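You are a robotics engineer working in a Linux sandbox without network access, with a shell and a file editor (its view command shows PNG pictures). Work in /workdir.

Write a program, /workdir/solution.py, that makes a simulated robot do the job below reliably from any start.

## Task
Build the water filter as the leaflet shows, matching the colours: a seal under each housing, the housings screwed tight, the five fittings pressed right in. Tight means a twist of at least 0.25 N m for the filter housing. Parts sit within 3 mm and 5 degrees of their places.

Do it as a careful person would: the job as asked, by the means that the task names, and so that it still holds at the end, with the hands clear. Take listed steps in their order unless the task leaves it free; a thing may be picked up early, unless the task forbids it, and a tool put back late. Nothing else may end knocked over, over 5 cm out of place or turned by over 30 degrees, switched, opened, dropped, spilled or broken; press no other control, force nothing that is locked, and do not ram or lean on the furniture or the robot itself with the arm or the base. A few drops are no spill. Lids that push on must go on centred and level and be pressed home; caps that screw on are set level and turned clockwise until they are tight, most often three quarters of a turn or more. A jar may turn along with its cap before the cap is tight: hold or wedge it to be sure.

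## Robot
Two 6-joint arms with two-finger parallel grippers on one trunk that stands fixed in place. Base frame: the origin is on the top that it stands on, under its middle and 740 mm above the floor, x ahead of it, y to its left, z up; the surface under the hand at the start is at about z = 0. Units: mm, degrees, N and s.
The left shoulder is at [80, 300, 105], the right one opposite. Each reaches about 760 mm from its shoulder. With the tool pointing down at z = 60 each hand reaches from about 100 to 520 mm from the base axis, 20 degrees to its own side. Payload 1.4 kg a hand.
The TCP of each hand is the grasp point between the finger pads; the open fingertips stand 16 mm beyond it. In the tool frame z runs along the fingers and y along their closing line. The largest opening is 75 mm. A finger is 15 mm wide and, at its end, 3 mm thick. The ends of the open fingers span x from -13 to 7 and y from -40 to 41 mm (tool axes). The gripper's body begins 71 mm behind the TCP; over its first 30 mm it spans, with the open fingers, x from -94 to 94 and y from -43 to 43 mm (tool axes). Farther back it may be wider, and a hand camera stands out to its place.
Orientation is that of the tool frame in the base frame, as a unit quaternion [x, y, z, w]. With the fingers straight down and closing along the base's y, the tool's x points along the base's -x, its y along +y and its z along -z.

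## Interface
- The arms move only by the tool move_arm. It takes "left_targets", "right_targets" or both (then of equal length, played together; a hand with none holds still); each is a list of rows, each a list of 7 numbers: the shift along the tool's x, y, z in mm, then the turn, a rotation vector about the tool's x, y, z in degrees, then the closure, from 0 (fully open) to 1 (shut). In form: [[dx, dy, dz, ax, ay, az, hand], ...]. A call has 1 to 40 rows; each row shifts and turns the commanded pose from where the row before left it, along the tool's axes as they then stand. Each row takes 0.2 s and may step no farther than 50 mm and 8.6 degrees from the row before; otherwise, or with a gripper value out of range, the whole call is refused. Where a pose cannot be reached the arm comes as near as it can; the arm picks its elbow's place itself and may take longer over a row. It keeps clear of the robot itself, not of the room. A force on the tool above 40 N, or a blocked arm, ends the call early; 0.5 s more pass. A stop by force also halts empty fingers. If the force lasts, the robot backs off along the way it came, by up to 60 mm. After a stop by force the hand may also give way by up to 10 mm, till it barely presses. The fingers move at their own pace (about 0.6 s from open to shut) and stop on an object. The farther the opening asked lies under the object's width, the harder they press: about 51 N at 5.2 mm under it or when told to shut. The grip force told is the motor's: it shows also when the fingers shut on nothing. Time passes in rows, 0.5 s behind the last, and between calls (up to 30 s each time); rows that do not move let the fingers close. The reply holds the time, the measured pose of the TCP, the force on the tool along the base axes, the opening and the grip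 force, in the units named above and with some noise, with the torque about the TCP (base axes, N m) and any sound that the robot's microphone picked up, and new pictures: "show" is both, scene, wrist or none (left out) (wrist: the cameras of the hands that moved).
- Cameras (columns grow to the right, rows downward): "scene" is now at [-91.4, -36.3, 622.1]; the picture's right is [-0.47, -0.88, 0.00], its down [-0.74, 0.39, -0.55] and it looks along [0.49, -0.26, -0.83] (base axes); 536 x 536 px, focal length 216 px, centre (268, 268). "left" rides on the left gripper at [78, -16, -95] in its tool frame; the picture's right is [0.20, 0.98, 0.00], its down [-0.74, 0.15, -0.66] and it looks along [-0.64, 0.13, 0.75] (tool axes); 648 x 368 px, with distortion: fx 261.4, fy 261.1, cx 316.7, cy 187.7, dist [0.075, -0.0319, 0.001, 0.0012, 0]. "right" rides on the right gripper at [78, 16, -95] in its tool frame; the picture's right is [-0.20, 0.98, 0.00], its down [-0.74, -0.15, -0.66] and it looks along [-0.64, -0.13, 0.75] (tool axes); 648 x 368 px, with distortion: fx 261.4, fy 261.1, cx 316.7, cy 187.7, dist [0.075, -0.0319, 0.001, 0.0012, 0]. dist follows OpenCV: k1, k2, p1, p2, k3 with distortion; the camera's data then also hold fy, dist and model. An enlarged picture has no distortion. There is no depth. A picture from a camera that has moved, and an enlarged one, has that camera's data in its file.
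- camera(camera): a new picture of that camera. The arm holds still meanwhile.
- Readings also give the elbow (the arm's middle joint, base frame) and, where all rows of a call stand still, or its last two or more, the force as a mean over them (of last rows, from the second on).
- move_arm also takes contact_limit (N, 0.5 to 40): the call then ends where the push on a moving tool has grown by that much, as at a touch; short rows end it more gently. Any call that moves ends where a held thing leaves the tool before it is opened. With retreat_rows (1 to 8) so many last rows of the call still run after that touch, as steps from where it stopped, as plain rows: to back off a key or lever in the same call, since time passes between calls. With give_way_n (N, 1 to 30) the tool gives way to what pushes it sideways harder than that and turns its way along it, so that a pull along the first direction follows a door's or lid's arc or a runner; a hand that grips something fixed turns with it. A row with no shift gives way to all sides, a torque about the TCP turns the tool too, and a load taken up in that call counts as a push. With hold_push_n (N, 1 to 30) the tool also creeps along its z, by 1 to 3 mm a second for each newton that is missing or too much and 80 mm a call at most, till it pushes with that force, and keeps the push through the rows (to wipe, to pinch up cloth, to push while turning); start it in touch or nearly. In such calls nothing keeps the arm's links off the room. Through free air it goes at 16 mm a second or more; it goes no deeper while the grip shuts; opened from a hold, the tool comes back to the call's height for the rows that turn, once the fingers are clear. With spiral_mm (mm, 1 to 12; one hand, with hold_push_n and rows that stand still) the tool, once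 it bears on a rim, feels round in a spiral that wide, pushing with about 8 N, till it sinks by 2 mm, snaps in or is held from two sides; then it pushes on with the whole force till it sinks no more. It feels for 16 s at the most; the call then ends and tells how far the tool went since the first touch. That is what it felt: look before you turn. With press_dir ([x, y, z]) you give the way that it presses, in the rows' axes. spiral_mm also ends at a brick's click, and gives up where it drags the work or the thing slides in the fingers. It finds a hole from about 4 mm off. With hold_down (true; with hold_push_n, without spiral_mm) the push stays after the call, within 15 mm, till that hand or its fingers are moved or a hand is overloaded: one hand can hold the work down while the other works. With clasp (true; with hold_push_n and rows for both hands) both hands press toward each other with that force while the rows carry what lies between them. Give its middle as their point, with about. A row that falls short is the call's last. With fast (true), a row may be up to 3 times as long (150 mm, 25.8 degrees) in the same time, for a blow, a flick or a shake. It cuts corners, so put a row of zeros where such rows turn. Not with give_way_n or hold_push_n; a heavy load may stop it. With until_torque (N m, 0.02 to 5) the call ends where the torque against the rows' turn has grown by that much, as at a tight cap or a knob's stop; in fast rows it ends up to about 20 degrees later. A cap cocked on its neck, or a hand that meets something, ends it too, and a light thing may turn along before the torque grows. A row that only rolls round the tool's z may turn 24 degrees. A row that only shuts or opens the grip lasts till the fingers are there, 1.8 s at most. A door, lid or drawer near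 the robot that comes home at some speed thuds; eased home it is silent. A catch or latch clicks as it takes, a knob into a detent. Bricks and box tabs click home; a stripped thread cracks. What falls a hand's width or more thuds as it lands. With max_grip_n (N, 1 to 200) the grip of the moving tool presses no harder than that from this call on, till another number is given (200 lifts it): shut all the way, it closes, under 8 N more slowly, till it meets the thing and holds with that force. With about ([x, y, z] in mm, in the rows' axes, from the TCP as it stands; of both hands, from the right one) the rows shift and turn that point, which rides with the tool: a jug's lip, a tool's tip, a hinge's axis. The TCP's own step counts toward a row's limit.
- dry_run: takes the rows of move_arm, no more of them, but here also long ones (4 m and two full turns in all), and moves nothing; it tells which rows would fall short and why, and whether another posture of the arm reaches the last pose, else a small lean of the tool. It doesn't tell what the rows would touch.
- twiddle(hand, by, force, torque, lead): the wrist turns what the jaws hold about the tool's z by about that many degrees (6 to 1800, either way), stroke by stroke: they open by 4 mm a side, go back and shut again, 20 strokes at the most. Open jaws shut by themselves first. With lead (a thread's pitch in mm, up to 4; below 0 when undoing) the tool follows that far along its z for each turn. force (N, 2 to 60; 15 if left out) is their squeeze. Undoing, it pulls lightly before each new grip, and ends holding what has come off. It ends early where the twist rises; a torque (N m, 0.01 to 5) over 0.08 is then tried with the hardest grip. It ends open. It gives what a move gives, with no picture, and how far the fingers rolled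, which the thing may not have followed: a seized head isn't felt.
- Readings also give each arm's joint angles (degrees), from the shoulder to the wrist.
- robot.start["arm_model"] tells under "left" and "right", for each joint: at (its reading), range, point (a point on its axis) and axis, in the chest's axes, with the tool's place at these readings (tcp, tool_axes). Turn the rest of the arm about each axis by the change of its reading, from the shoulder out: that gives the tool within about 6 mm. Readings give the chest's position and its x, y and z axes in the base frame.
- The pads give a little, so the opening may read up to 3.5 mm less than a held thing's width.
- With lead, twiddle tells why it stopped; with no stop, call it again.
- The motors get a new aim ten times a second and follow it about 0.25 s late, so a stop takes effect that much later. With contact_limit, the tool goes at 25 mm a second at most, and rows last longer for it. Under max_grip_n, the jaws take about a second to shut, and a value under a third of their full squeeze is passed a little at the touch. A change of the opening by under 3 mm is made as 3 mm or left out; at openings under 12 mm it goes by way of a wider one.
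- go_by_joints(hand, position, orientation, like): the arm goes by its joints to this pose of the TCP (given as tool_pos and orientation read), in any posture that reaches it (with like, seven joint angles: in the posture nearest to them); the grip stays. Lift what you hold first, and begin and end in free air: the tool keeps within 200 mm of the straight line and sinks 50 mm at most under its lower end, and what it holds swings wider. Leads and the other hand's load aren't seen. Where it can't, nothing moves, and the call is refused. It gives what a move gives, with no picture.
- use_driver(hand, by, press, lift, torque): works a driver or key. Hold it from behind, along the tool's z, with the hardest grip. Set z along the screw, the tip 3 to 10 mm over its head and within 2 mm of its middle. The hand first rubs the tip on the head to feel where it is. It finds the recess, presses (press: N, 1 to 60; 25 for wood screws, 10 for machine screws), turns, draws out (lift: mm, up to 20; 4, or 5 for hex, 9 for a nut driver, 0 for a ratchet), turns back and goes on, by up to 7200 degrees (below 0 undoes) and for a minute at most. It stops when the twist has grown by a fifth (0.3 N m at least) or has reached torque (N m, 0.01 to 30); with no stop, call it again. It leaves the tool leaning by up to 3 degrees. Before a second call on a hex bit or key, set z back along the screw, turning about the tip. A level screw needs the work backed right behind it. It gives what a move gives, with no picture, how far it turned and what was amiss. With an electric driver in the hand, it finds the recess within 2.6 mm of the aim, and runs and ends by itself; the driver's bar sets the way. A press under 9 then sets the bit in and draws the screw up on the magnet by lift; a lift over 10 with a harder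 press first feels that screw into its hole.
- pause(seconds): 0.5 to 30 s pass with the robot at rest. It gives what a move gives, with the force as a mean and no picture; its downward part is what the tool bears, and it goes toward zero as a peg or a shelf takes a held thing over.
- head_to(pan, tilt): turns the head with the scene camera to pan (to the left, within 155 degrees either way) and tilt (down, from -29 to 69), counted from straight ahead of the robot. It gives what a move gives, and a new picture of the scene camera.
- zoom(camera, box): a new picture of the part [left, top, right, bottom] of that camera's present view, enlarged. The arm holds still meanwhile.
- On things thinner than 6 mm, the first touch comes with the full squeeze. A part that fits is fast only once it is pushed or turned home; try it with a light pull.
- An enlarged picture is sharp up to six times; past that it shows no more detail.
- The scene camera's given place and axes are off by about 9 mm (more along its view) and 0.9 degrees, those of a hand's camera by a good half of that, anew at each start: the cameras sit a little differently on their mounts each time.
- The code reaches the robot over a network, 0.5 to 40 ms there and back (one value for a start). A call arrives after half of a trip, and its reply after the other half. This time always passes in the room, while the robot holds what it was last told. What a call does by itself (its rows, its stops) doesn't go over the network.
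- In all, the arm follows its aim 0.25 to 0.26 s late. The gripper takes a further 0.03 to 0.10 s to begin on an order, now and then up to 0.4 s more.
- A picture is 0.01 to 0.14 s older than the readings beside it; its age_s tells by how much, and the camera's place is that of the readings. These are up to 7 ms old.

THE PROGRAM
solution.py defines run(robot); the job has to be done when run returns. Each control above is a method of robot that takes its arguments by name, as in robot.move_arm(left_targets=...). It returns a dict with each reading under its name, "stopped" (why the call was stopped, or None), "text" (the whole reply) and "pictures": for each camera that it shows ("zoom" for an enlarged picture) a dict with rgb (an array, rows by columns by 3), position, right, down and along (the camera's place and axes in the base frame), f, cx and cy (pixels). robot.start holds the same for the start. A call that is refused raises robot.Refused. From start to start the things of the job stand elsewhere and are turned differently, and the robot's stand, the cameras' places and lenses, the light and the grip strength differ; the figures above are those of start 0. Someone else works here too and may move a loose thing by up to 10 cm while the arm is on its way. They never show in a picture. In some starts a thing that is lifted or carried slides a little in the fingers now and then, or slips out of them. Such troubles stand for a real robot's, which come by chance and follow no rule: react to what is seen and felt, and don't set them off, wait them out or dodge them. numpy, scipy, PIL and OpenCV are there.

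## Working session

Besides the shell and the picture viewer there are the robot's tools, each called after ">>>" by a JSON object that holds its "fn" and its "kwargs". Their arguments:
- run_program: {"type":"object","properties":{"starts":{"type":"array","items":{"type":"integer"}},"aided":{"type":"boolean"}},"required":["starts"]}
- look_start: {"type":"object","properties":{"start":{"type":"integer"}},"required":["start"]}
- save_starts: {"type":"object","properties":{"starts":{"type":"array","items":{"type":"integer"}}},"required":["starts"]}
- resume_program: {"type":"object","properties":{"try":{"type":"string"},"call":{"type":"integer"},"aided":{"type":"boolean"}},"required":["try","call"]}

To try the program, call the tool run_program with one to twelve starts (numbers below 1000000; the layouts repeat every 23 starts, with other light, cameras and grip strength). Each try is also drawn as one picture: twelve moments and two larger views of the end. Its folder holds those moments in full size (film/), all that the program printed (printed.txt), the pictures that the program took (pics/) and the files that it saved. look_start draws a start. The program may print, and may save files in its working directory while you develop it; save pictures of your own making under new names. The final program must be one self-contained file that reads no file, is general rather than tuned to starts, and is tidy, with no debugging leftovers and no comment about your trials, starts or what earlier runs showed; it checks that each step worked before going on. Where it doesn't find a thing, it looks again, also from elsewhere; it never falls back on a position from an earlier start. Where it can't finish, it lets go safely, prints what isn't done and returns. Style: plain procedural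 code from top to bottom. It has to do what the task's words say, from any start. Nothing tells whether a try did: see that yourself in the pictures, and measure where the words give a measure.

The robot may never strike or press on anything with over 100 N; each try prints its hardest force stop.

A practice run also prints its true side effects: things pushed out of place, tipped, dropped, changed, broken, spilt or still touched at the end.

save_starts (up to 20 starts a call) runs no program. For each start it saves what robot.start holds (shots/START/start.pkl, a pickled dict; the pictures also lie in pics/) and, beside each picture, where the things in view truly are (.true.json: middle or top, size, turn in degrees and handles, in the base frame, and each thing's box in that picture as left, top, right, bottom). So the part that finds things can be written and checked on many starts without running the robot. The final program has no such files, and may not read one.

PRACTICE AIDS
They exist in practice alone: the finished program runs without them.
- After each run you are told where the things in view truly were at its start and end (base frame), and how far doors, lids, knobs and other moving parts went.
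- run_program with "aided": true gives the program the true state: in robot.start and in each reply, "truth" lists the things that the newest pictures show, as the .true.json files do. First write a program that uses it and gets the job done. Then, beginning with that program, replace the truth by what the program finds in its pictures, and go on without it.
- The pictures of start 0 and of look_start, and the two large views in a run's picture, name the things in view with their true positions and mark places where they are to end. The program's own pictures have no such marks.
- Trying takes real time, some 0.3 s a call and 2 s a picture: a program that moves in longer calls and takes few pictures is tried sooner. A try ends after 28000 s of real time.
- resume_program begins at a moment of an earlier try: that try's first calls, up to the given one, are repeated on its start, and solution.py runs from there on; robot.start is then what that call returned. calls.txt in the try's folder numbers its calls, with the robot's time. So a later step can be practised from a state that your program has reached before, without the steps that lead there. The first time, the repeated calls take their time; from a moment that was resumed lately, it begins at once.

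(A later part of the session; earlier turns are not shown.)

View /tmp/b.png

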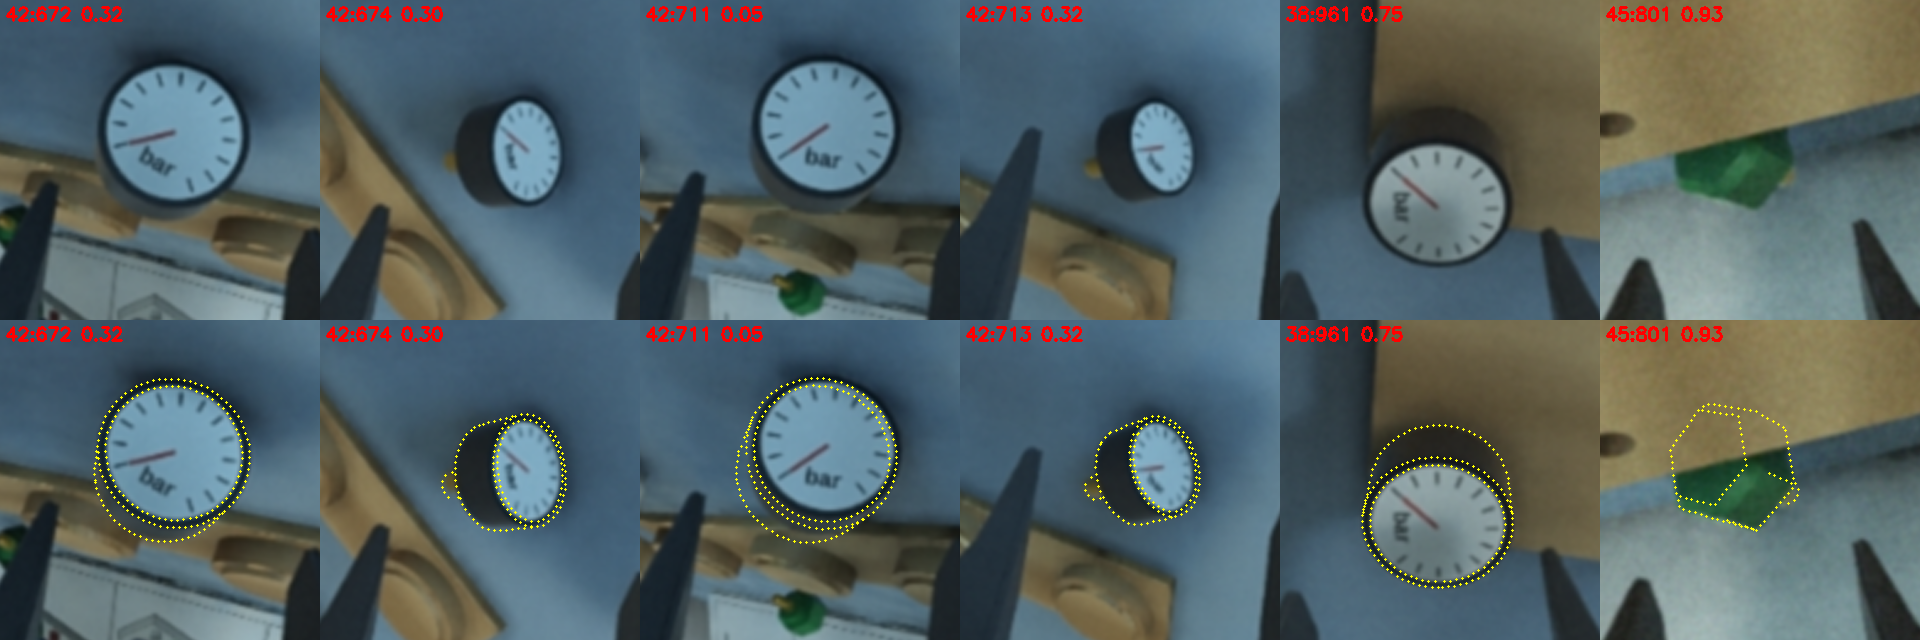

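View /tmp/a.png

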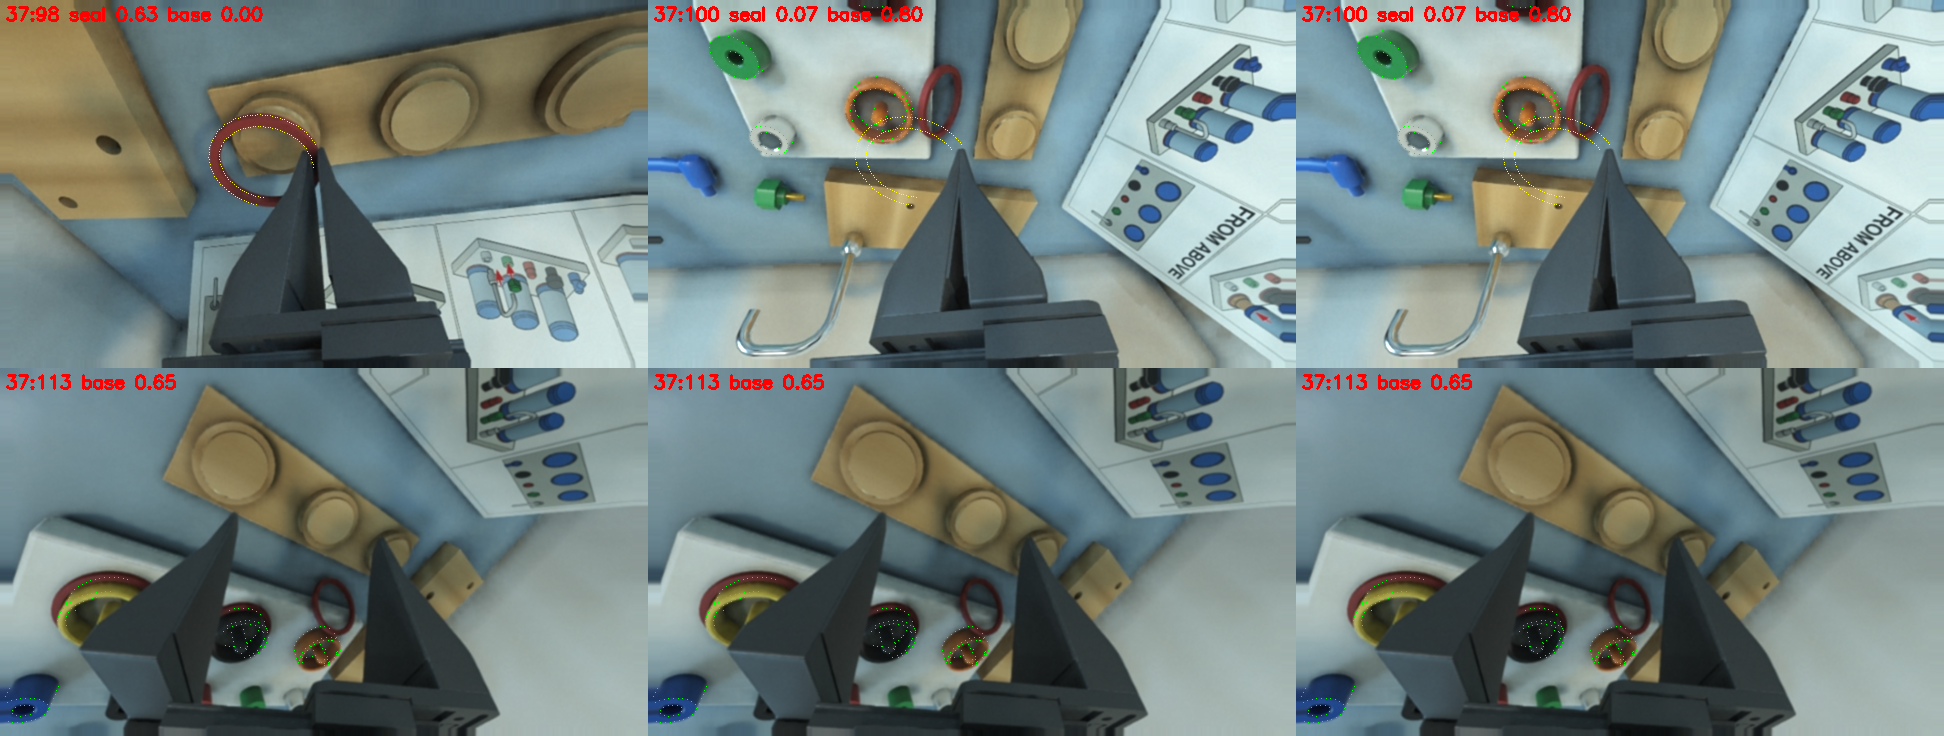

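```bash
cd /workdir && for d in runs/043_* runs/045_*; do awk -v d=${d: -2} '/^PLAN .* spout/{if(p)print d,p,"| misses",m,s; p=$0;m=0;s=""} p&&/MISS/{m++} p&&/^SEAT/{s=s" seat "$4"/"$5} p&&/^PRESS/{s=s" press"} p&&/^STROKE/{s=s" T"} p&&/LAY/{s=s" lay"} /done spout/{if(p)print d,p,"| misses",m,s,"done";p=""} END{if(p)print d,p,"| misses",m,s}' $d/trace.txt | sed 's/  */ /g;s/PLAN [0-9]* spout//' | head -3; done
```

```text
23  10.9 right [ 281.7 -557. 33.8] [ 0.3 0. -1. ] [-14.5 0. 57.1] [-26.3 0. -9.5] | misses 0 seat 9.7/165 T T T T T done
25  9.3 right [ 314.7 -579.7 33. ] [ 0.3 0. -1. ] [-14.5 -0. 57.1] [ 0 0 -78] | misses 0 seat 8.3/150 T T T T done
26  7.4 right [ 262.5 -414.2 34.5] [ 0.3 0. -1. ] [-14.5 0. 57.1] [-26.3 0. -9.5] | misses 24 seat 6.1/285 seat 9.1/285 lay
26  54.4 right [ 460.5 -263.3 10.6] relay [ 1. 0. -0.] [-29. 0. 8.] [ 0 0 -28] | misses 0 lay
26  48.9 left [158.5 95.5 10.7] relay [-1. 0. 0.] [29. 0. 8.] [ 0 0 -28] | misses 0 lay
27  14.9 right [ 146.1 -376.6 36. ] [ 0.3 0. -1. ] [-18.6 0. 72.5] [-26.3 0. -9.5] | misses 9 seat 7.8/120 seat 6.6/135 lay
35  5.6 right [ 277. -435.4 33.6] [ 0.3 0. -1. ] [-14.5 -0. 57.1] [-26.3 0. -9.5] | misses 0 seat 4.6/45 T T done
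36  5.7 right [ 318. -349.6 34.2] [ 0.3 0. -1. ] [-14.5 -0. 57.1] [-26.3 0. -9.5] | misses 0 seat 4.6/0 done
38  6.0 right [ 266.1 -377.2 34.5] [ 0.3 0. -1. ] [-14.5 -0. 57.1] [-26.3 0. -9.5] | misses 0 seat 4.7/45 T T done
39  6.5 right [ 291.7 -344.7 37.3] [ 0.3 0. -1. ] [-14.5 -0. 57.1] [-26.3 0. -9.5] | misses 0 seat 5.1/300 T T done
40  9.7 right [ 250.2 -567.6 33.2] [ 0.3 0. -1. ] [-14.5 -0. 57.1] [-26.3 0. -9.5] | misses 6 seat 9.9/150 seat 14.4/165 press
41  6.5 right [ 308.9 -365.4 36. ] [ 0.3 0. -1. ] [-14.5 -0. 57.1] [-26.3 0. -9.5] | misses 0 seat 5.6/60 T T T done
42  6.5 right [ 252.8 -369.8 34.5] [ 0.3 0. -1. ] [-14.5 -0. 57.1] [-26.3 0. -9.5] | misses 0 seat 5.6/60 T T done
44  10.6 right [ 225.5 -493.2 33.3] [ 0.5 0. -0.9] [-28. -0. 51.5] [ 0 0 -48] | misses 0 seat 8.3/30 T done
45  8.7 right [ 276.7 -361.7 35.8] [ 0.3 0. -1. ] [-14.5 0. 57.1] [-26.3 0. -9.5] | misses 0 seat 8.2/285 T T T done
46  14.7 right [ 278. -556.5 34.5] [ 0.3 0. -1. ] [-14.5 0. 57.1] [-26.3 0. -9.5] | misses 0 seat 14.3/165 T T T T T T T T done
```

```bash
cd /workdir && wc -l src/*.py dev/*.py && cat src/a_*.py src/b_*.py src/c_*.py
```

```text
   164 src/a_geometry.py
   192 src/b_shapes.py
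   229 src/c_vision.py
    93 src/d_body.py
   140 src/e_paths.py
   219 src/f_motion.py
   183 src/g_survey.py
    71 src/h_calibrate.py
   231 src/i_grasps.py
   186 src/j_search.py
   151 src/k_handling.py
   271 src/l_mounting.py
    69 src/z_run.py
    42 dev/L.py
    49 dev/M.py
    21 dev/W.py
    40 dev/armfit.py
    21 dev/ba.py
    31 dev/base0.py
     8 dev/crops.py
    55 dev/debug.py
     8 dev/ed.py
    22 dev/fake.py
    19 dev/fitbase.py
    44 dev/fitparts.py
    20 dev/fitparts2.py
    18 dev/fits.py
    22 dev/k0.py
    51 dev/kin0.py
     7 dev/l.py
    17 dev/leant.py
    13 dev/names.py
    19 dev/p1.py
    30 dev/p2.py
    30 dev/p3.py
    34 dev/parts0.py
    16 dev/pick.py
    17 dev/resume.py
    18 dev/room.py
    11 dev/s1.py
    26 dev/s2.py
    11 dev/s3.py
    24 dev/s4.py
    11 dev/s5.py
    19 dev/scan.py
    25 dev/stiff.py
    13 dev/stops.py
    15 dev/sum.py
    31 dev/t10.py
    13 dev/t11.py
    10 dev/t12.py
    24 dev/t3.py
    17 dev/top.py
    14 dev/truth.py
    84 dev/vis0.py
    17 dev/x_fit.py
    25 dev/x_probe.py
    17 dev/zoomfit.py
  3278 total
"""Builds the water filter: seals, cartridges, housings and fittings, in the leaflet's order.

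Units are mm, rad and N. A pose is a 4x4 matrix; most helpers also take stacks of them.
"""
from types import SimpleNamespace

import cv2
import numpy as np
from scipy.optimize import least_squares
from scipy.sparse.csgraph import dijkstra
from scipy.spatial.transform import Rotation

DEG = np.pi / 180
UP = np.array([0., 0., 1.])
RNG = np.random.default_rng(0)
now = SimpleNamespace()  # the robot, its arms and what is known of the table


def require(condition, complaint):
    """Breaks off the present attempt unless the condition holds."""
    if not condition:
        raise RuntimeError(complaint)


def attempt(step, *args):
    """Carries out a step and tells whether it went through."""
    try:
        step(*args)
    except (RuntimeError, now.robot.Refused) as setback:
        print('Setback:', setback)
        print('   at', len(now.log), [f.name for f in traceback.extract_tb(setback.__traceback__)][1:-1])  #dbg
        return False
    return True


# ---------------------------------------------------------------- poses

def unit(v):
    return v / np.maximum(np.linalg.norm(v, axis=-1, keepdims=True), 1e-12)


def size(v):
    return np.linalg.norm(v, axis=-1)


def wrap(angle):
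    return (angle + np.pi) % (2 * np.pi) - np.pi


def shift(x, y, z):
    x, y, z = np.broadcast_arrays(x, y, z)
    T = np.zeros(x.shape + (4, 4)) + np.eye(4)
    T[..., 0, 3], T[..., 1, 3], T[..., 2, 3] = x, y, z
    return T


def turn(axis, angle):
    angle = np.asarray(angle, float)
    i, j = (axis + 1) % 3, (axis + 2) % 3
    T = np.zeros(angle.shape + (4, 4)) + np.eye(4)
    T[..., i, i] = T[..., j, j] = np.cos(angle)
    T[..., j, i] = np.sin(angle)
    T[..., i, j] = -T[..., j, i]
    return T


def inv(T):
    S = np.zeros_like(T) + np.eye(4)
    S[..., :3, :3] = np.swapaxes(T[..., :3, :3], -1, -2)
    S[..., :3, 3:] = -S[..., :3, :3] @ T[..., :3, 3:]
    return S


def apply(T, points):
    return np.asarray(points, float) @ T[:3, :3].T + T[:3, 3]


def twist(v):
    """The pose made of a shift v[:3] and a rotation vector v[3:]."""
    v = np.array(v, float)
    T = shift(v[..., 0], v[..., 1], v[..., 2])
    T[..., :3, :3] = Rotation.from_rotvec(v[..., 3:].reshape(-1, 3)).as_matrix().reshape(v.shape[:-1] + (3, 3))
    return T


def untwist(T):
    w = Rotation.from_matrix(T[..., :3, :3].reshape(-1, 3, 3)).as_rotvec().reshape(T.shape[:-2] + (3,))
    return np.concatenate([T[..., :3, 3], w], -1)


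def levelled(T):
    """The nearest pose that stands flat on the table."""
    return shift(T[0, 3], T[1, 3], 0) @ turn(2, np.arctan2(T[1, 0], T[0, 0]))


def raised(T, height):
    return shift(0, 0, height) @ T


def angle_between(a, b):
    return np.arccos(np.clip((a * b).sum(-1), -1, 1))


# ---------------------------------------------------------------- the arms

SIDE = {'right': 1, 'left': -1}
AXES = [2, 1, 1, 1, 2, 0]
LINKS = [shift(0, 0, 0), shift(20, 0, 105), shift(0, 0, 264), shift(245, 0, 60), shift(74, 0, 0), shift(0, 0, 0)]
TOOL = shift(166.3, 0, -44) @ turn(1, 90 * DEG)
LOW = np.radians([-140, -88, -88, -88, -88, -118])
HIGH = np.radians([140, 118, 85, 88, 88, 118])
MASSES = [(1, 1.5, (0, 0, 130)), (2, 1., (120, 0, 50)), (3, .45, (50, 0, 30)), (4, .4, (20, 0, 0)), (5, .7, (80, 0, -20))]
PARK = np.radians([0, -30, -20, 50, 0, 0])


def frames(hand, q):
    """The frames of the six joints and of the tool."""
    T, out = shift(60, -300 * SIDE[hand], 0), []
    for i in range(6):
        T = T @ LINKS[i] @ turn(AXES[i], q[..., i])
        out.append(T)
    return out + [T @ TOOL]


def forward(hand, q):
    return frames(hand, q)[6]


def inverse(hand, T):
    """Joint angles for tool poses, and the room left to the nearest limit (below 0: out of reach)."""
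    x, y, z = T[..., :3, 0], T[..., :3, 1], T[..., :3, 2]
    wrist = T[..., :3, 3] - 166.3 * z - 44 * x - [60, -300 * SIDE[hand], 105]
    q1 = np.arctan2(wrist[..., 1], wrist[..., 0])
    c, s = np.cos(q1), np.sin(q1)
    q5 = np.arcsin(np.clip(z[..., 1] * c - z[..., 0] * s, -1, 1))
    pitch = np.arctan2(-z[..., 2], z[..., 0] * c + z[..., 1] * s)
    radius = size(wrist[..., :2])
    out, high = radius - 20 - 74 * np.cos(pitch), wrist[..., 2] + 74 * np.sin(pitch)
    span, fore = np.hypot(out, high), np.hypot(245, 60)
    at_shoulder = (264 ** 2 + span ** 2 - fore ** 2) / (2 * 264 * span)
    at_elbow = (264 ** 2 + fore ** 2 - span ** 2) / (2 * 264 * fore)
    q2 = np.arctan2(out, high) - np.arccos(np.clip(at_shoulder, -1, 1))
    q3 = np.pi / 2 - np.arccos(np.clip(at_elbow, -1, 1)) + np.arctan2(60, 245)
    top = np.stack([np.sin(pitch) * c, np.sin(pitch) * s, np.cos(pitch)], -1)
    q6 = np.arctan2((y * top).sum(-1), -(x * top).sum(-1))
    q = np.stack([q1, q2, q3, wrap(pitch - q2 - q3), q5, q6], -1)
    room = np.minimum(np.minimum(q - LOW, HIGH - q).min(-1), (radius - 50) / 300)
    return q, np.where(abs(at_shoulder) > 1, -1, np.minimum(room, 78 * DEG - abs(q5)))


def jacobian(hand, q, point):
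    """How a point on the tool (m) and the tool's turn (rad) follow each joint; a row for each joint."""
    F = frames(hand, q)
    axes = np.stack([F[i][..., :3, AXES[i]] for i in range(6)], -2)
    arms = np.stack([point - F[i][..., :3, 3] for i in range(6)], -2)
    return np.concatenate([np.cross(axes, arms) / 1000, axes], -1)


def gravity_load(hand, q):
    """The torque of the arm's own weight on each joint, in N m."""
    F, load = frames(hand, q), np.zeros(q.shape)
    for link, mass, centre in MASSES:
        load[..., :link + 1] -= 9.81 * mass * jacobian(hand, q, F[link][..., :3, :] @ (*centre, 1))[..., :link + 1, 2]
    return load


# ---------------------------------------------------------------- the things of the job

# Colours as log(R/G), log(B/G) and a range of log brightness, all counted from the table's.
TINTS = {'table': (0, 0, -.62, .6), 'white': (.17, -.15, -.3, 2), 'black': (.1, -.05, -4, -.7),
         'red': (.85, -.17, -2, 2), 'orange': (.68, -.74, -2, 2), 'yellow': (.24, -.86, -2, 2),
         'wood': (.39, -.49, -2, 2), 'green': (-.42, -.55, -2, 2), 'blue': (-.27, .36, -2, 2),
         'clear': (-.16, .17, -.5, 2)}
COLOURS = list(TINTS) + ['brass', 'grey', 'hole', 'chrome']
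CHROME = COLOURS.index('chrome')
LOOKS_LIKE = {'brass': dict(wood=1, yellow=1, orange=1), 'clear': dict(blue=1), 'blue': dict(clear=.4),
              'yellow': dict(wood=.5), 'orange': dict(wood=.5), 'grey': dict.fromkeys(TINTS, 1),
              'hole': dict(wood=1, black=1)}
MATCH = np.array([[LOOKS_LIKE.get(colour, {}).get(tint, tint == colour) for tint in TINTS] for colour in COLOURS], 'f')


def quads(rings, colour):
    faces = np.stack([rings[:-1, :-1], rings[:-1, 1:], rings[1:, 1:], rings[1:, :-1]], 2).reshape(-1, 4, 3)
    return faces, np.full(len(faces), COLOURS.index(colour))


def lathe(profile, colour, T=np.eye(4), sides=24):
    r, z = np.array(profile, float).T[..., None]
    a = np.linspace(0, 2 * np.pi, sides + 1)
    return quads(apply(T, np.stack([r * np.cos(a), r * np.sin(a), z + 0 * a], -1)), colour)


def block(low, high, colour):
    square = [(1, 0), (1, 1), (0, 1), (0, 0), (1, 0)]
    rings = np.array([[(.5, .5, 0)] * 5, [(*s, 0) for s in square], [(*s, 1) for s in square], [(.5, .5, 1)] * 5])
    return quads(low + rings * np.subtract(high, low), colour)


def slab(low, high, r, colour):
    """A block with its edges rounded to the radius r."""
    k = np.r_[:16, 0]
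    a, (x0, y0, z0), (x1, y1, z1) = (k - k // 4) * np.pi / 6, np.add(low, r), np.subtract(high, r)
    corners = np.array([(x1, y1), (x0, y1), (x0, y0), (x1, y0)])[k // 4]
    rings = [np.c_[corners + r * np.cos(b) * np.c_[np.cos(a), np.sin(a)], 0 * a + z + r * np.sin(b)]
             for z, first in ((z0, -90), (z1, 0)) for b in np.radians([first, first + 30, first + 60, first + 90])]
    return quads(np.array(rings + [rings[-1] * UP]), colour)


def tube(path, radius, colour):
    """A pipe along a path in the y-z plane."""
    steps = unit(np.diff(path, axis=0))
    side = np.cross(unit(np.r_[steps[:1], steps[1:] + steps[:-1], steps[-1:]]), [1, 0, 0])
    a = np.linspace(0, 2 * np.pi, 17)[:, None]
    rings = path[:, None] + radius * (np.cos(a) * [1, 0, 0] + np.sin(a) * side[:, None])
    return quads(np.r_[0 * rings[:1] + path[0], rings, 0 * rings[:1] + path[-1]], colour)


def mesh(*pieces):
    """Faces with their normals and colours, and the edges between them."""
    faces, colour = (np.concatenate(x) for x in zip(*pieces))
    area = np.cross(faces[:, 2] - faces[:, 0], faces[:, 3] - faces[:, 1]) / 2
    normal = unit(area)
    corners, waiting, shared = np.round(faces * 50 + .123).astype(int), {}, []
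    for face in range(len(faces)):
        for k in range(4):
            a, b = corners[face, k].tobytes(), corners[face, (k + 1) % 4].tobytes()
            if a != b and (b, a) in waiting:
                shared.append((face, k, waiting.pop((b, a))))
            else:
                waiting[a, b] = face
    one, k, other = np.array(shared).T
    return dict(faces=faces, normal=normal, area=size(area), colour=colour, rough=.3, enough=.5, one=one, other=other,
                start=faces[one, k], end=faces[one, (k + 1) % 4],
                crease=((normal[one] * normal[other]).sum(1) < .65) & (colour[one] != CHROME) | (colour[one] != colour[other]))


def can(radius, z0, z1, T=np.eye(4)):
    """A cylinder as an obstacle: its pose and half sizes."""
    return T @ shift(0, 0, (z0 + z1) / 2), np.array([radius, (z1 - z0) / 2])


def box(low, high):
    return shift(*np.add(low, high) / 2), np.subtract(high, low) / 2


def stem(radius):
    return [(0, 0), (radius - .8, 0), (radius, .8), (radius, 15)]


def across(width, heights, depths, spins=(0,), aside=0, spare=15, leans=(*range(-120, 121, 10), -45, 45), cost=0):
    """Grips across a thing's axis, which lies that deep beyond the TCP: tool pose, width, opening and cost."""
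    return [(turn(2, spin * DEG) @ shift(0, aside, height) @ turn(1, (180 + lean) * DEG) @ shift(0, 0, -depth),
             width, min(width + spare, 75), cost + .06 * depth)
            for spin in spins for height in heights for depth in depths for lean in leans]


def shape(pieces, solids, keys, anchor, least, grain, rests, grips=(), is_round=True):
    """A kind of thing. Its z axis points up when it is mounted, from its lowest point.

    It is sought as a patch of a key colour, of at least that area, round its anchor, in steps of grain.
    rests are the ways it can lie, as (tilt, spin) in degrees; it is laid down in one of the first two.
    """
    m = mesh(*pieces)
    points = np.concatenate([m['start'] + k / 6 * (m['end'] - m['start']) for k in range(7)])
    poses = [turn(1, tilt * DEG) @ turn(2, spin * DEG) for tilt, spin in rests]
    m.update(solids=solids, keys=[COLOURS.index(key) for key in keys.split()], anchor=np.array(anchor, float),
             least=least, grain=grain, grips=grips, round=is_round, centre=np.array([0, 0, points[:, 2].max() / 2]),
             reach=size(np.ptp(points, axis=0)) / 2, dots=points[np.unique(points // 12, axis=0, return_index=True)[1]],
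             fine=points[np.unique(points // 4, axis=0, return_index=True)[1]],
             rests=[raised(T, -apply(T, points)[:, 2].min()) for T in poses])
    return m


def cartridge(colour):
    profile = [(5.6, 0), (18.1, 0), (18.1, 8), (17.6, 8.1), (17.6, 86.9), (18.1, 87), (18.1, 95), (5.6, 95), (5.6, 0)]
    return shape([lathe(profile, colour, sides=32)], [can(18, 0, 95)], colour, (0, 0, 60), 600, 5, [(0, 0), (90, 0)],
                 across(36, (50,), (0,), spare=20) + across(36, (66, 82), (0,), spare=20, cost=.3))


NECKS = {colour: shift(87 * (k - 1), 30.5, 0) for k, colour in enumerate(['yellow', 'black', 'orange'])}
SOCKETS = {name: (shift(54 * (k - 2), -45.45, 0), colour, bore) for k, (name, colour, bore) in enumerate(
    [('elbow', 'blue', 5.05), ('gauge', 'black', 4.65), ('bung', 'red', 6.), ('knob', 'green', 3.75), ('spout', 'grey', 6.9)])}
DECK, NECK_TOP, SPIGOT_TOP, SOCKET_TOP, RACK_TOP = 30., 44.8, 53., 47.8, 24.
RACK_HOLES = [(-84.3, -30.2, 7.), (-30, 25, 4.), (15, -29.5, 4.7), (50, 25, 6.3), (95, -29.5, 5.3)]
NOZZLE = shift(0, 0, 31) @ turn(0, 90 * DEG)
BEND = np.linspace(0, np.pi / 2, 7)
SWAN = np.r_[[(0, 0, 40.5)], np.c_[0 * BEND, 26.2 * np.cos(BEND) - 26.2, 105.1 + 26.2 * np.sin(BEND)],
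             np.c_[0 * BEND, -45.3 - 14.6 * np.sin(BEND), 116.7 + 14.6 * np.cos(BEND)], [(0, -59.9, 101.3)]]

SHAPES = {
    'base': shape(
        [lathe([(19.5, DECK), (22.7, DECK), (22.7, NECK_TOP), (19.5, NECK_TOP), (19.5, DECK)], colour, T, 32)
         for colour, T in NECKS.items()]
        + [lathe([(4.95, DECK), (4.95, 50), (3, SPIGOT_TOP), (0, SPIGOT_TOP)], colour, T, 16) for colour, T in NECKS.items()]
        + [lathe([(11.45, DECK), (11.45, SOCKET_TOP), (bore, SOCKET_TOP), (bore, DECK)], colour, T)
           for T, colour, bore in SOCKETS.values()],
        [box((-135, -68, 0), (135, 68, DECK))] + [can(22.7, 0, NECK_TOP, T) for T in NECKS.values()]
        + [can(5, 0, SPIGOT_TOP, T) for T in NECKS.values()] + [can(11.5, 0, SOCKET_TOP, T) for T, _, _ in SOCKETS.values()],
        'red', (0, -45.45, 42), 150, 3.5, [], is_round=False),
    'rack': shape(
        [block((-112, -47.3, 0), (112, 47.3, RACK_TOP), 'wood')]
        + [lathe([(r + more, 0), (r * more, 0)], colour, shift(x, y, RACK_TOP), 16)
           for x, y, r in RACK_HOLES[1:] for more, colour in ((1, 'wood'), (0, 'hole'))],
        [box((-112, -47.3, 0), (112, 47.3, RACK_TOP))], 'wood', (0, 0, RACK_TOP), 7000, 11, [(0, 0)], is_round=False),
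    'board': shape([block((-120, -33, 0), (120, 33, 5), 'wood')],
                   [box((-120, -33, 0), (120, 33, 5))] + [can(26, 0, 16, shift(x, 0, 0)) for x in (-87, 0, 87)],
< truncated lines 367-388 >
...   [lathe(stem(4.25) + [(6, 15), (6, 21)], 'brass'), lathe([(6, 21), (17, 21), (17, 37), (15.3, 37)], 'black', sides=32),
         lathe([(15.3, 37), (0, 37)], 'white', sides=32)],
        [can(5, 0, 21), can(17, 21, 37)], 'black white', (0, 0, 27), 100, 2.5, [(0, 0), (90, 0), (58, 0), (180, 0)],
        across(34, (29, 32), (3, 8, 11))),
    'bung': shape(
        [lathe(stem(5.45) + [(10, 15), (10, 29.5), (7.5, 32), (0, 32)], 'red')],
        [can(5.5, 0, 15), can(10.3, 15, 32)], 'red', (0, 0, 22), 100, 2.5, [(90, 0), (0, 0), (72, 0), (180, 0)],
        across(20.5, (22, 25), (6, 10, 12.5))),
    'knob': shape(
        [lathe(stem(3.3), 'brass'), lathe([(3.3, 15), (8.9, 15), (8.9, 21), (0, 21)], 'green'),
         lathe([(0, 21), (15, 21), (15, 34.3), (12.1, 38), (0, 38)], 'green', sides=6)],
        [can(3.3, 0, 15), can(9, 15, 21), can(15, 21, 38)], 'green', (0, 0, 29), 150, 3,
        [(90, 30), (60, 0), (90, 0), (60, 30), (180, 0)],
        across(28, (28,), (3, 7, 11))),
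    'spout': shape(
        [lathe(stem(6.5) + [(10, 15), (10, 36), (6.3, 40.5), (0, 40.5)], 'chrome'), tube(SWAN, 4.7, 'chrome')],
        [can(6.5, 0, 15), can(10, 15, 40), can(5, 34, 115), box((-5, -65, 118), (5, -5, 136)), can(5, 101, 125, shift(0, -60, 0))],
        'chrome', (0, 0, 25), 500, 4, [(93, 0), (93, 180)],
        across(20, (29,), (8,), range(0, 360, 15), spare=22, leans=range(-90, 91, 10))
        + across(20, (27,), (11, 13), (0, 180), spare=22, leans=range(-80, 81, 10), cost=1)
        + [grip for height in (56, 72) for grip in across(9.4, (height,), (3,), range(0, 360, 15), 0, 26, range(-90, 91, 15), height / 6 - 9)]
        + across(9.4, (85, 100), (3,), (90, 270), 0, 26, range(-90, 91, 10), 8), False),
}
SHAPES['base'].update(rests=[np.eye(4)], enough=.18)
WHOLE_BASE = dict(SHAPES['base'], **mesh(slab((-135, -67.7, 5.5), (135, 68.4, DECK + .3), 4.2, 'grey'),
                                         (SHAPES['base']['faces'], SHAPES['base']['colour'])))
WHOLE_BASE['enough'] = .25
SHAPES['housing']['rough'] = .5
SHAPES['spout']['centre'] = np.array([0, 0, 25.])


# ---------------------------------------------------------------- pictures

def camera_pose(raw):
    pose = shift(*raw['position'])
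    pose[:3, :3] = Rotation.from_matrix(np.c_[raw['right'], raw['down'], raw['along']]).as_matrix()
    return pose


def picture(raw):
    """An undistorted picture with a colour label for each pixel; 'busy' marks edges and 'known' what has been accounted for."""
    rgb, f, centre = raw['rgb'], raw['f'], np.array([raw['cx'], raw['cy']]) - .5
    if 'dist' in raw:
        lens, ideal = (np.array([[f, 0, centre[0]], [0, fy, centre[1]], [0, 0, 1]]) for fy in (raw['fy'], f))
        maps = cv2.initUndistortRectifyMap(lens, np.array(raw['dist'], float), None, ideal, rgb.shape[1::-1], cv2.CV_32FC1)
        rgb = cv2.remap(rgb, *maps, cv2.INTER_CUBIC, borderMode=cv2.BORDER_REPLICATE)
    image = cv2.GaussianBlur(rgb.astype('f'), (0, 0), .7)
    log = np.log(cv2.GaussianBlur(image, (0, 0), .7) + 4)
    tint = np.dstack([log[..., 0] - log[..., 1], log[..., 2] - log[..., 1], log.max(2)])
    some, table = tint[::4, ::4].reshape(-1, 3), np.array([-.28, .11, 4.7], 'f')
    for _ in range(3):
        like = (size(some[:, :2] - table[:2]) < .1) & (some[:, 2] > 4.1)
        if like.mean() > .06:
            table = (np.median(some[like], 0) * 3 + [-.28, .11, 4.7]).astype('f') / 4
    u, v, light = cv2.split(tint - table)
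    label, best = np.zeros(u.shape, np.uint8), np.full(u.shape, np.inf, 'f')
    for k, (u0, v0, dark, bright) in enumerate(TINTS.values()):
        miss = (u - u0) ** 2 + (v - v0) ** 2 + (light - np.clip(light, dark, bright)) ** 2
        label[miss < best] = k
        best = np.minimum(best, miss)
    steep = np.sqrt((cv2.Sobel(image, -1, 1, 0) ** 2 + cv2.Sobel(image, -1, 0, 1) ** 2).sum(2)) / 8
    busy = cv2.GaussianBlur(np.clip((steep - 1.5 * np.median(steep)) / 3, 0, 1), (0, 0), 1)
    return dict(image=image, label=label, busy=busy, f=f, centre=centre, pose=camera_pose(raw),
                screens=[], known=np.zeros_like(label), shadow=np.zeros_like(label))


def pixel(p, points):
    return points[..., :2] / np.maximum(points[..., 2:], 1) * p['f'] + p['centre']


def labels(p, uv, layer='label'):
    flat = uv.reshape(len(uv), -1, 2).astype('f')
    return cv2.remap(p[layer], flat, None, cv2.INTER_NEAREST).reshape(uv.shape[:-1])


def in_view(p, uv, border=4):
    return ((uv > border) & (uv < np.array(p['label'].shape[::-1]) - 1 - border)).all(-1)


def on_plane(p, uv, z):
    """Where the rays through the pixels uv come down to the height z."""
    ray = np.concatenate([(uv - p['centre']) / p['f'], np.ones(uv.shape[:-1] + (1,))], -1) @ p['pose'][:3, :3].T
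    return p['pose'][:3, 3] + ray * (z - p['pose'][2, 3]) / np.minimum(ray[..., 2:], -1e-3)


def screen(p, faces):
    """Those of the faces, given in the camera's frame, that can hide something: their planes and boxes."""
    normal = np.cross(faces[:, 2] - faces[:, 0], faces[:, 3] - faces[:, 1])
    level = (normal * faces[:, 0]).sum(1)
    front = (level < 0) & (faces[..., 2].max(1) > 1)
    faces, uv = faces[front], pixel(p, faces[front])
    sides = np.cross(faces, np.roll(faces, -1, 1))
    return np.concatenate([normal[front, None], sides], 1), level[front], uv.min(1), uv.max(1)


def hidden(p, points, screens):
    """Which points, given in the camera's frame, lie behind one of the screens."""
    behind, uv, nearer = np.zeros(len(points), bool), pixel(p, points), points - .4 * unit(points)
    for planes, level, low, high in screens:
        near = (low < uv.max(0, initial=0)).all(1) & (high > uv.min(0, initial=9999)).all(1)
        if near.any():
            reach = (planes[near].reshape(-1, 3) @ nearer.T).reshape(near.sum(), 5, -1)
            behind |= ((reach[:, 0] < level[near, None]) & (reach[:, 1:].max(1) <= 0)).any(0)
    return behind


def outline(m, T, p, count=220):
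    """Points on the visible edges of mesh m at pose T in the camera's frame, with their outward normals."""
    facing = ((inv(T)[:3, 3] - m['faces'][:, 0]) * m['normal']).sum(1) > 0
    one, other = facing[m['one']], facing[m['other']]
    edge = np.nonzero((one != other) | (one & m['crease']))[0]
    a, b = apply(T, m['start'][edge]), apply(T, m['end'][edge])
    along = pixel(p, b) - pixel(p, a)
    ends = np.r_[0, np.cumsum(size(along) * (a[:, 2] > 15) * (b[:, 2] > 15) * in_view(p, pixel(p, (a + b) / 2), -300))]
    step = np.clip(ends[-1] / count, 2.5, 9 if count > 100 else 99)
    marks = np.arange(step / 2, ends[-1], step)
    k = np.searchsorted(ends, marks) - 1
    edge, points = edge[k], a[k] + ((marks - ends[k]) / (ends[k + 1] - ends[k]))[:, None] * (b - a)[k]
    normal = unit(along[k])[:, ::-1] * [-1, 1] * np.where(one[edge], 1, -1)[:, None]
    own = ~hidden(p, points, [screen(p, apply(T, m['faces'][facing]))])
    seen = own & in_view(p, pixel(p, points)) & ~hidden(p, points, p['screens'] if count > 100 else [])
    edge = edge[seen]
    return dict(points=apply(inv(T), points[seen]), normal=normal[seen], rim=(one != other)[edge], step=step,
                colour=m['colour'][np.where(one, m['one'], m['other'])[edge]], share=seen.sum() / max(own.sum(), 1))


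def likeness(p, colour, uv):
    """How well the pixels uv suit the colours; chrome is told by the many edges of what it mirrors."""
    return labels(p, uv, 'busy') if colour.min() == CHROME else MATCH[colour, labels(p, uv)]


def find_edges(p, uv, c, reach):
    """For each point of an outline: the offset to the likeliest edge across it, and how sure that is."""
    h, chrome = max(.5, reach / 14), c['colour'].min() == CHROME
    s = np.arange(-reach - 2 * h, reach + 2.1 * h, h)
    line = (uv[:, None] + c['normal'][:, None] * s[:, None]).astype('f')
    aside = (c['normal'][:, None, ::-1] * [1, -1]).astype('f')
    values = sum(cv2.remap(p['image'], line + k * aside, None, cv2.INTER_LINEAR, borderMode=cv2.BORDER_REPLICATE) for k in (-1, 0, 1))
    slope = size(values[:, 2:] - values[:, :-2]) / (6 * h)
    depth = c['normal'][:, None] * (4 if chrome else max(2, reach / 5))
    inside, outside = (likeness(p, c['colour'][:, None], line[:, 2:-2] + k * depth) for k in (-1, 1))
    if chrome:
        fit = (.3 + inside) * (1.3 - outside) / np.sqrt(np.maximum(slope[:, 1:-1], 12))
        inside = (.6 + .4 * inside) * (1 - .3 * outside)
    else:
        fit = (.12 + .88 * inside) * (1 - .4 * outside * c['rim'][:, None])
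    peak = (slope[:, 1:-1] >= slope[:, :-2]) & (slope[:, 1:-1] > slope[:, 2:])
    best = (np.sqrt(slope[:, 1:-1]) * peak * fit * np.exp(-(s[2:-2] / reach) ** 2)).argmax(1)
    row = np.arange(len(best))
    before, at, after = (slope[row, best + k] for k in range(3))
    offset = s[best + 2] + h * np.clip(.5 * (before - after) / np.minimum(before - 2 * at + after, -1e-6), -1, 1)
    return offset, np.clip((at - 1.2) / 4, 0, 1) * peak[row, best] * (.2 + .8 * inside[row, best])


def belief(T, centre, spread, spins=False):
    """Information on a thing's own twist, from spreads (mm, degrees) along the axes that T is given in."""
    R = T[:3, :3]
    A = np.block([[R, R @ np.cross(np.eye(3), centre).T], [np.zeros((3, 3)), R]])
    A[:, 5] *= not spins
    A /= (np.array(spread) * [1, 1, 1, DEG, DEG, DEG])[:, None]
    return A.T @ A


def track(m, T, p, reaches, prior=np.zeros((6, 6)), believed=None):
    """Fits mesh m to the picture's edges, from pose T in the camera's frame; reaches are search widths in mm.

    Returns the pose, the share of the outline that was found, and the information on the pose.
    """
    believed, score, info = T if believed is None else believed, 0., np.zeros((6, 6))
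    for reach in reaches:
        c = outline(m, T, p)
        if len(c['points']) < 12:
            return T, 0., np.zeros((6, 6))
        points, normal = c['points'], c['normal']
        at = apply(T, points)
        scale = p['f'] / np.median(at[:, 2])
        offset, sure = find_edges(p, pixel(p, at), c, max(reach * scale, 2))
        target = (pixel(p, at) * normal).sum(1) + offset
        slack = max(.7, m['rough'] * scale, reach * scale / 4)
        for _ in range(4):
            at = apply(T, points)
            miss = target - (pixel(p, at) * normal).sum(1)
            pull = np.c_[normal, -(normal * at[:, :2]).sum(1) / at[:, 2]] * p['f'] / at[:, 2:] @ T[:3, :3]
            J = np.c_[pull, np.cross(points, pull)]
            weight = sure / (1 + (miss / slack) ** 2) ** 2
            JW = J.T * weight * min(1, c['step'] / 4) / (1 + (.3 * scale) ** 2)
            info = JW @ J
            damping = np.diag([.02] * 3 + [100] * 3)
            T = T @ twist(np.linalg.solve(info + prior + damping, JW @ miss - prior @ untwist(inv(believed) @ T)))
        score = np.average(sure * np.exp(-(miss / slack / 1.5) ** 2), weights=1 + c['rim'])
    return T, score * min(1, .4 + .6 * c['share'] / m['enough']), info


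def settle(kind, T, p, reaches, spread=(50, 50, .5, 1, 1, 90)):
    """Fits a thing that rests near the pose T; poses are in the base frame."""
    m, view = SHAPES[kind], inv(p['pose'])
    T, score, _ = track(m, view @ T, p, reaches, belief(T, m['centre'], spread, m['round']))
    return score, p['pose'] @ T


def agreement(p, kind, T):
    """How much of a thing at the pose T the picture would show, and which share of that has the thing's colour."""
    m, S = SHAPES[kind], inv(p['pose']) @ T
    points = apply(S, m['faces'].mean(1))
    uv = pixel(p, points)[None]
    facing = m['area'] * np.maximum(-(unit(points) * (m['normal'] @ S[:3, :3].T)).sum(1), 0)
    shown = facing * (in_view(p, uv) & (labels(p, uv, 'shadow') == 0))[0] * (points[:, 2] > 30) * ~hidden(p, points, p['screens'])
    return shown.sum() / facing.sum(), likeness(p, m['colour'], uv)[0] @ shown / max(shown.sum(), 1)


def patches(m, key, p, near, within):
    """Groups of pixels where a thing's anchor may be, going by its colour."""
    mask = (p['busy'] > .6 if key == CHROME else (MATCH[key] == 1)[p['label']]) > p['known']
    mask = cv2.morphologyEx(mask.astype(np.uint8), cv2.MORPH_OPEN, np.ones((8, 8) if key == CHROME else (3, 3), np.uint8))
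    _, groups, stats, middles = cv2.connectedComponentsWithStats(mask)
    spots = on_plane(p, middles, m['anchor'][2] / 2)
    scales = p['f'] / np.maximum(apply(inv(p['pose']), spots)[:, 2], 30)
    areas = stats[1:, 4] / scales[1:] ** 2
    for k in np.nonzero((areas > m['least']) & (areas < 30 * m['reach'] ** 2))[0] + 1:
        v, u = np.nonzero(groups[stats[k, 1]:, stats[k, 0]:][:stats[k, 3], :stats[k, 2]] == k)
        area = np.zeros(stats[k, 3:1:-1], np.uint8)
        cv2.fillConvexPoly(area, cv2.convexHull(np.c_[u, v].astype(np.int32)), 1)
        step = max(1, int(m['grain'] * scales[k] * .8))
        uv = np.argwhere(area[::step, ::step])[:, ::-1] * step + stats[k, :2]
        uv = uv[size(on_plane(p, uv, m['anchor'][2] / 2)[:, :2] - near[:2]) < within + m['anchor'][2] / 2]
        for piece in np.array_split(uv, 1 + len(uv) // 800)[:4]:
            if len(piece):
                yield piece


def detect(kind, p, near, within, floor=0, tries=8, loose=.5):
    """Likely poses of a thing in a picture, with their scores, the best first."""
    m, view, guesses = SHAPES[kind], inv(p['pose']), []
    for uv in [uv for key in m['keys'] for uv in patches(m, key, p, near, within)]:
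        for rest in raised(np.array(m['rests']), floor):
            steps = 1 if m['round'] and abs(rest[2, 2]) > .99 else int(np.clip(m['reach'] * 3 / m['grain'], 18, 72))
            spots = on_plane(p, uv, apply(rest, m['anchor'])[2])
            middle = spots.mean(0)
            moves = ((spots - middle) @ view[:3, :3].T)[:, None]
            for yaw in np.arange(steps) * 2 * np.pi / steps:
                T = turn(2, yaw) @ rest
                T = shift(*middle - apply(T, m['anchor'])) @ T
                c = outline(m, view @ T, p, 70)
                if c['rim'].sum() > 10:
                    at = (apply(view @ T, c['points']) + moves).astype('f')
                    edge, depth = pixel(p, at), c['normal'] * m['grain'] * .7 * p['f'] / at[0, 0, 2]
                    inside, outside = (likeness(p, c['colour'], edge + k * depth) for k in (-1, 1))
                    fit = np.maximum(inside * (1 - .7 * outside * c['rim']), .4 * labels(p, edge - depth, 'known')).mean(1)
                    guesses.append((fit.max(), shift(*spots[fit.argmax()] - middle) @ T))
    found, tried = [], []
    for fit, T in sorted(guesses, key=lambda g: -g[0]):
        if fit < .25 or len(tried) >= tries:
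            break
        close = [S for S in tried if size(apply(S, m['centre']) - apply(T, m['centre'])) < m['reach'] * .6]
        if len(close) < 4 and all(size(untwist(inv(S) @ T)[3:]) > 25 * DEG for S in close):
            tried.append(T)
            found.append(settle(kind, T, p, m['grain'] * np.array([2.2, 1.5, 1, .6, .3]), (50, 50, loose, loose, loose, 90)))
    return sorted(found, key=lambda g: -g[0])
```

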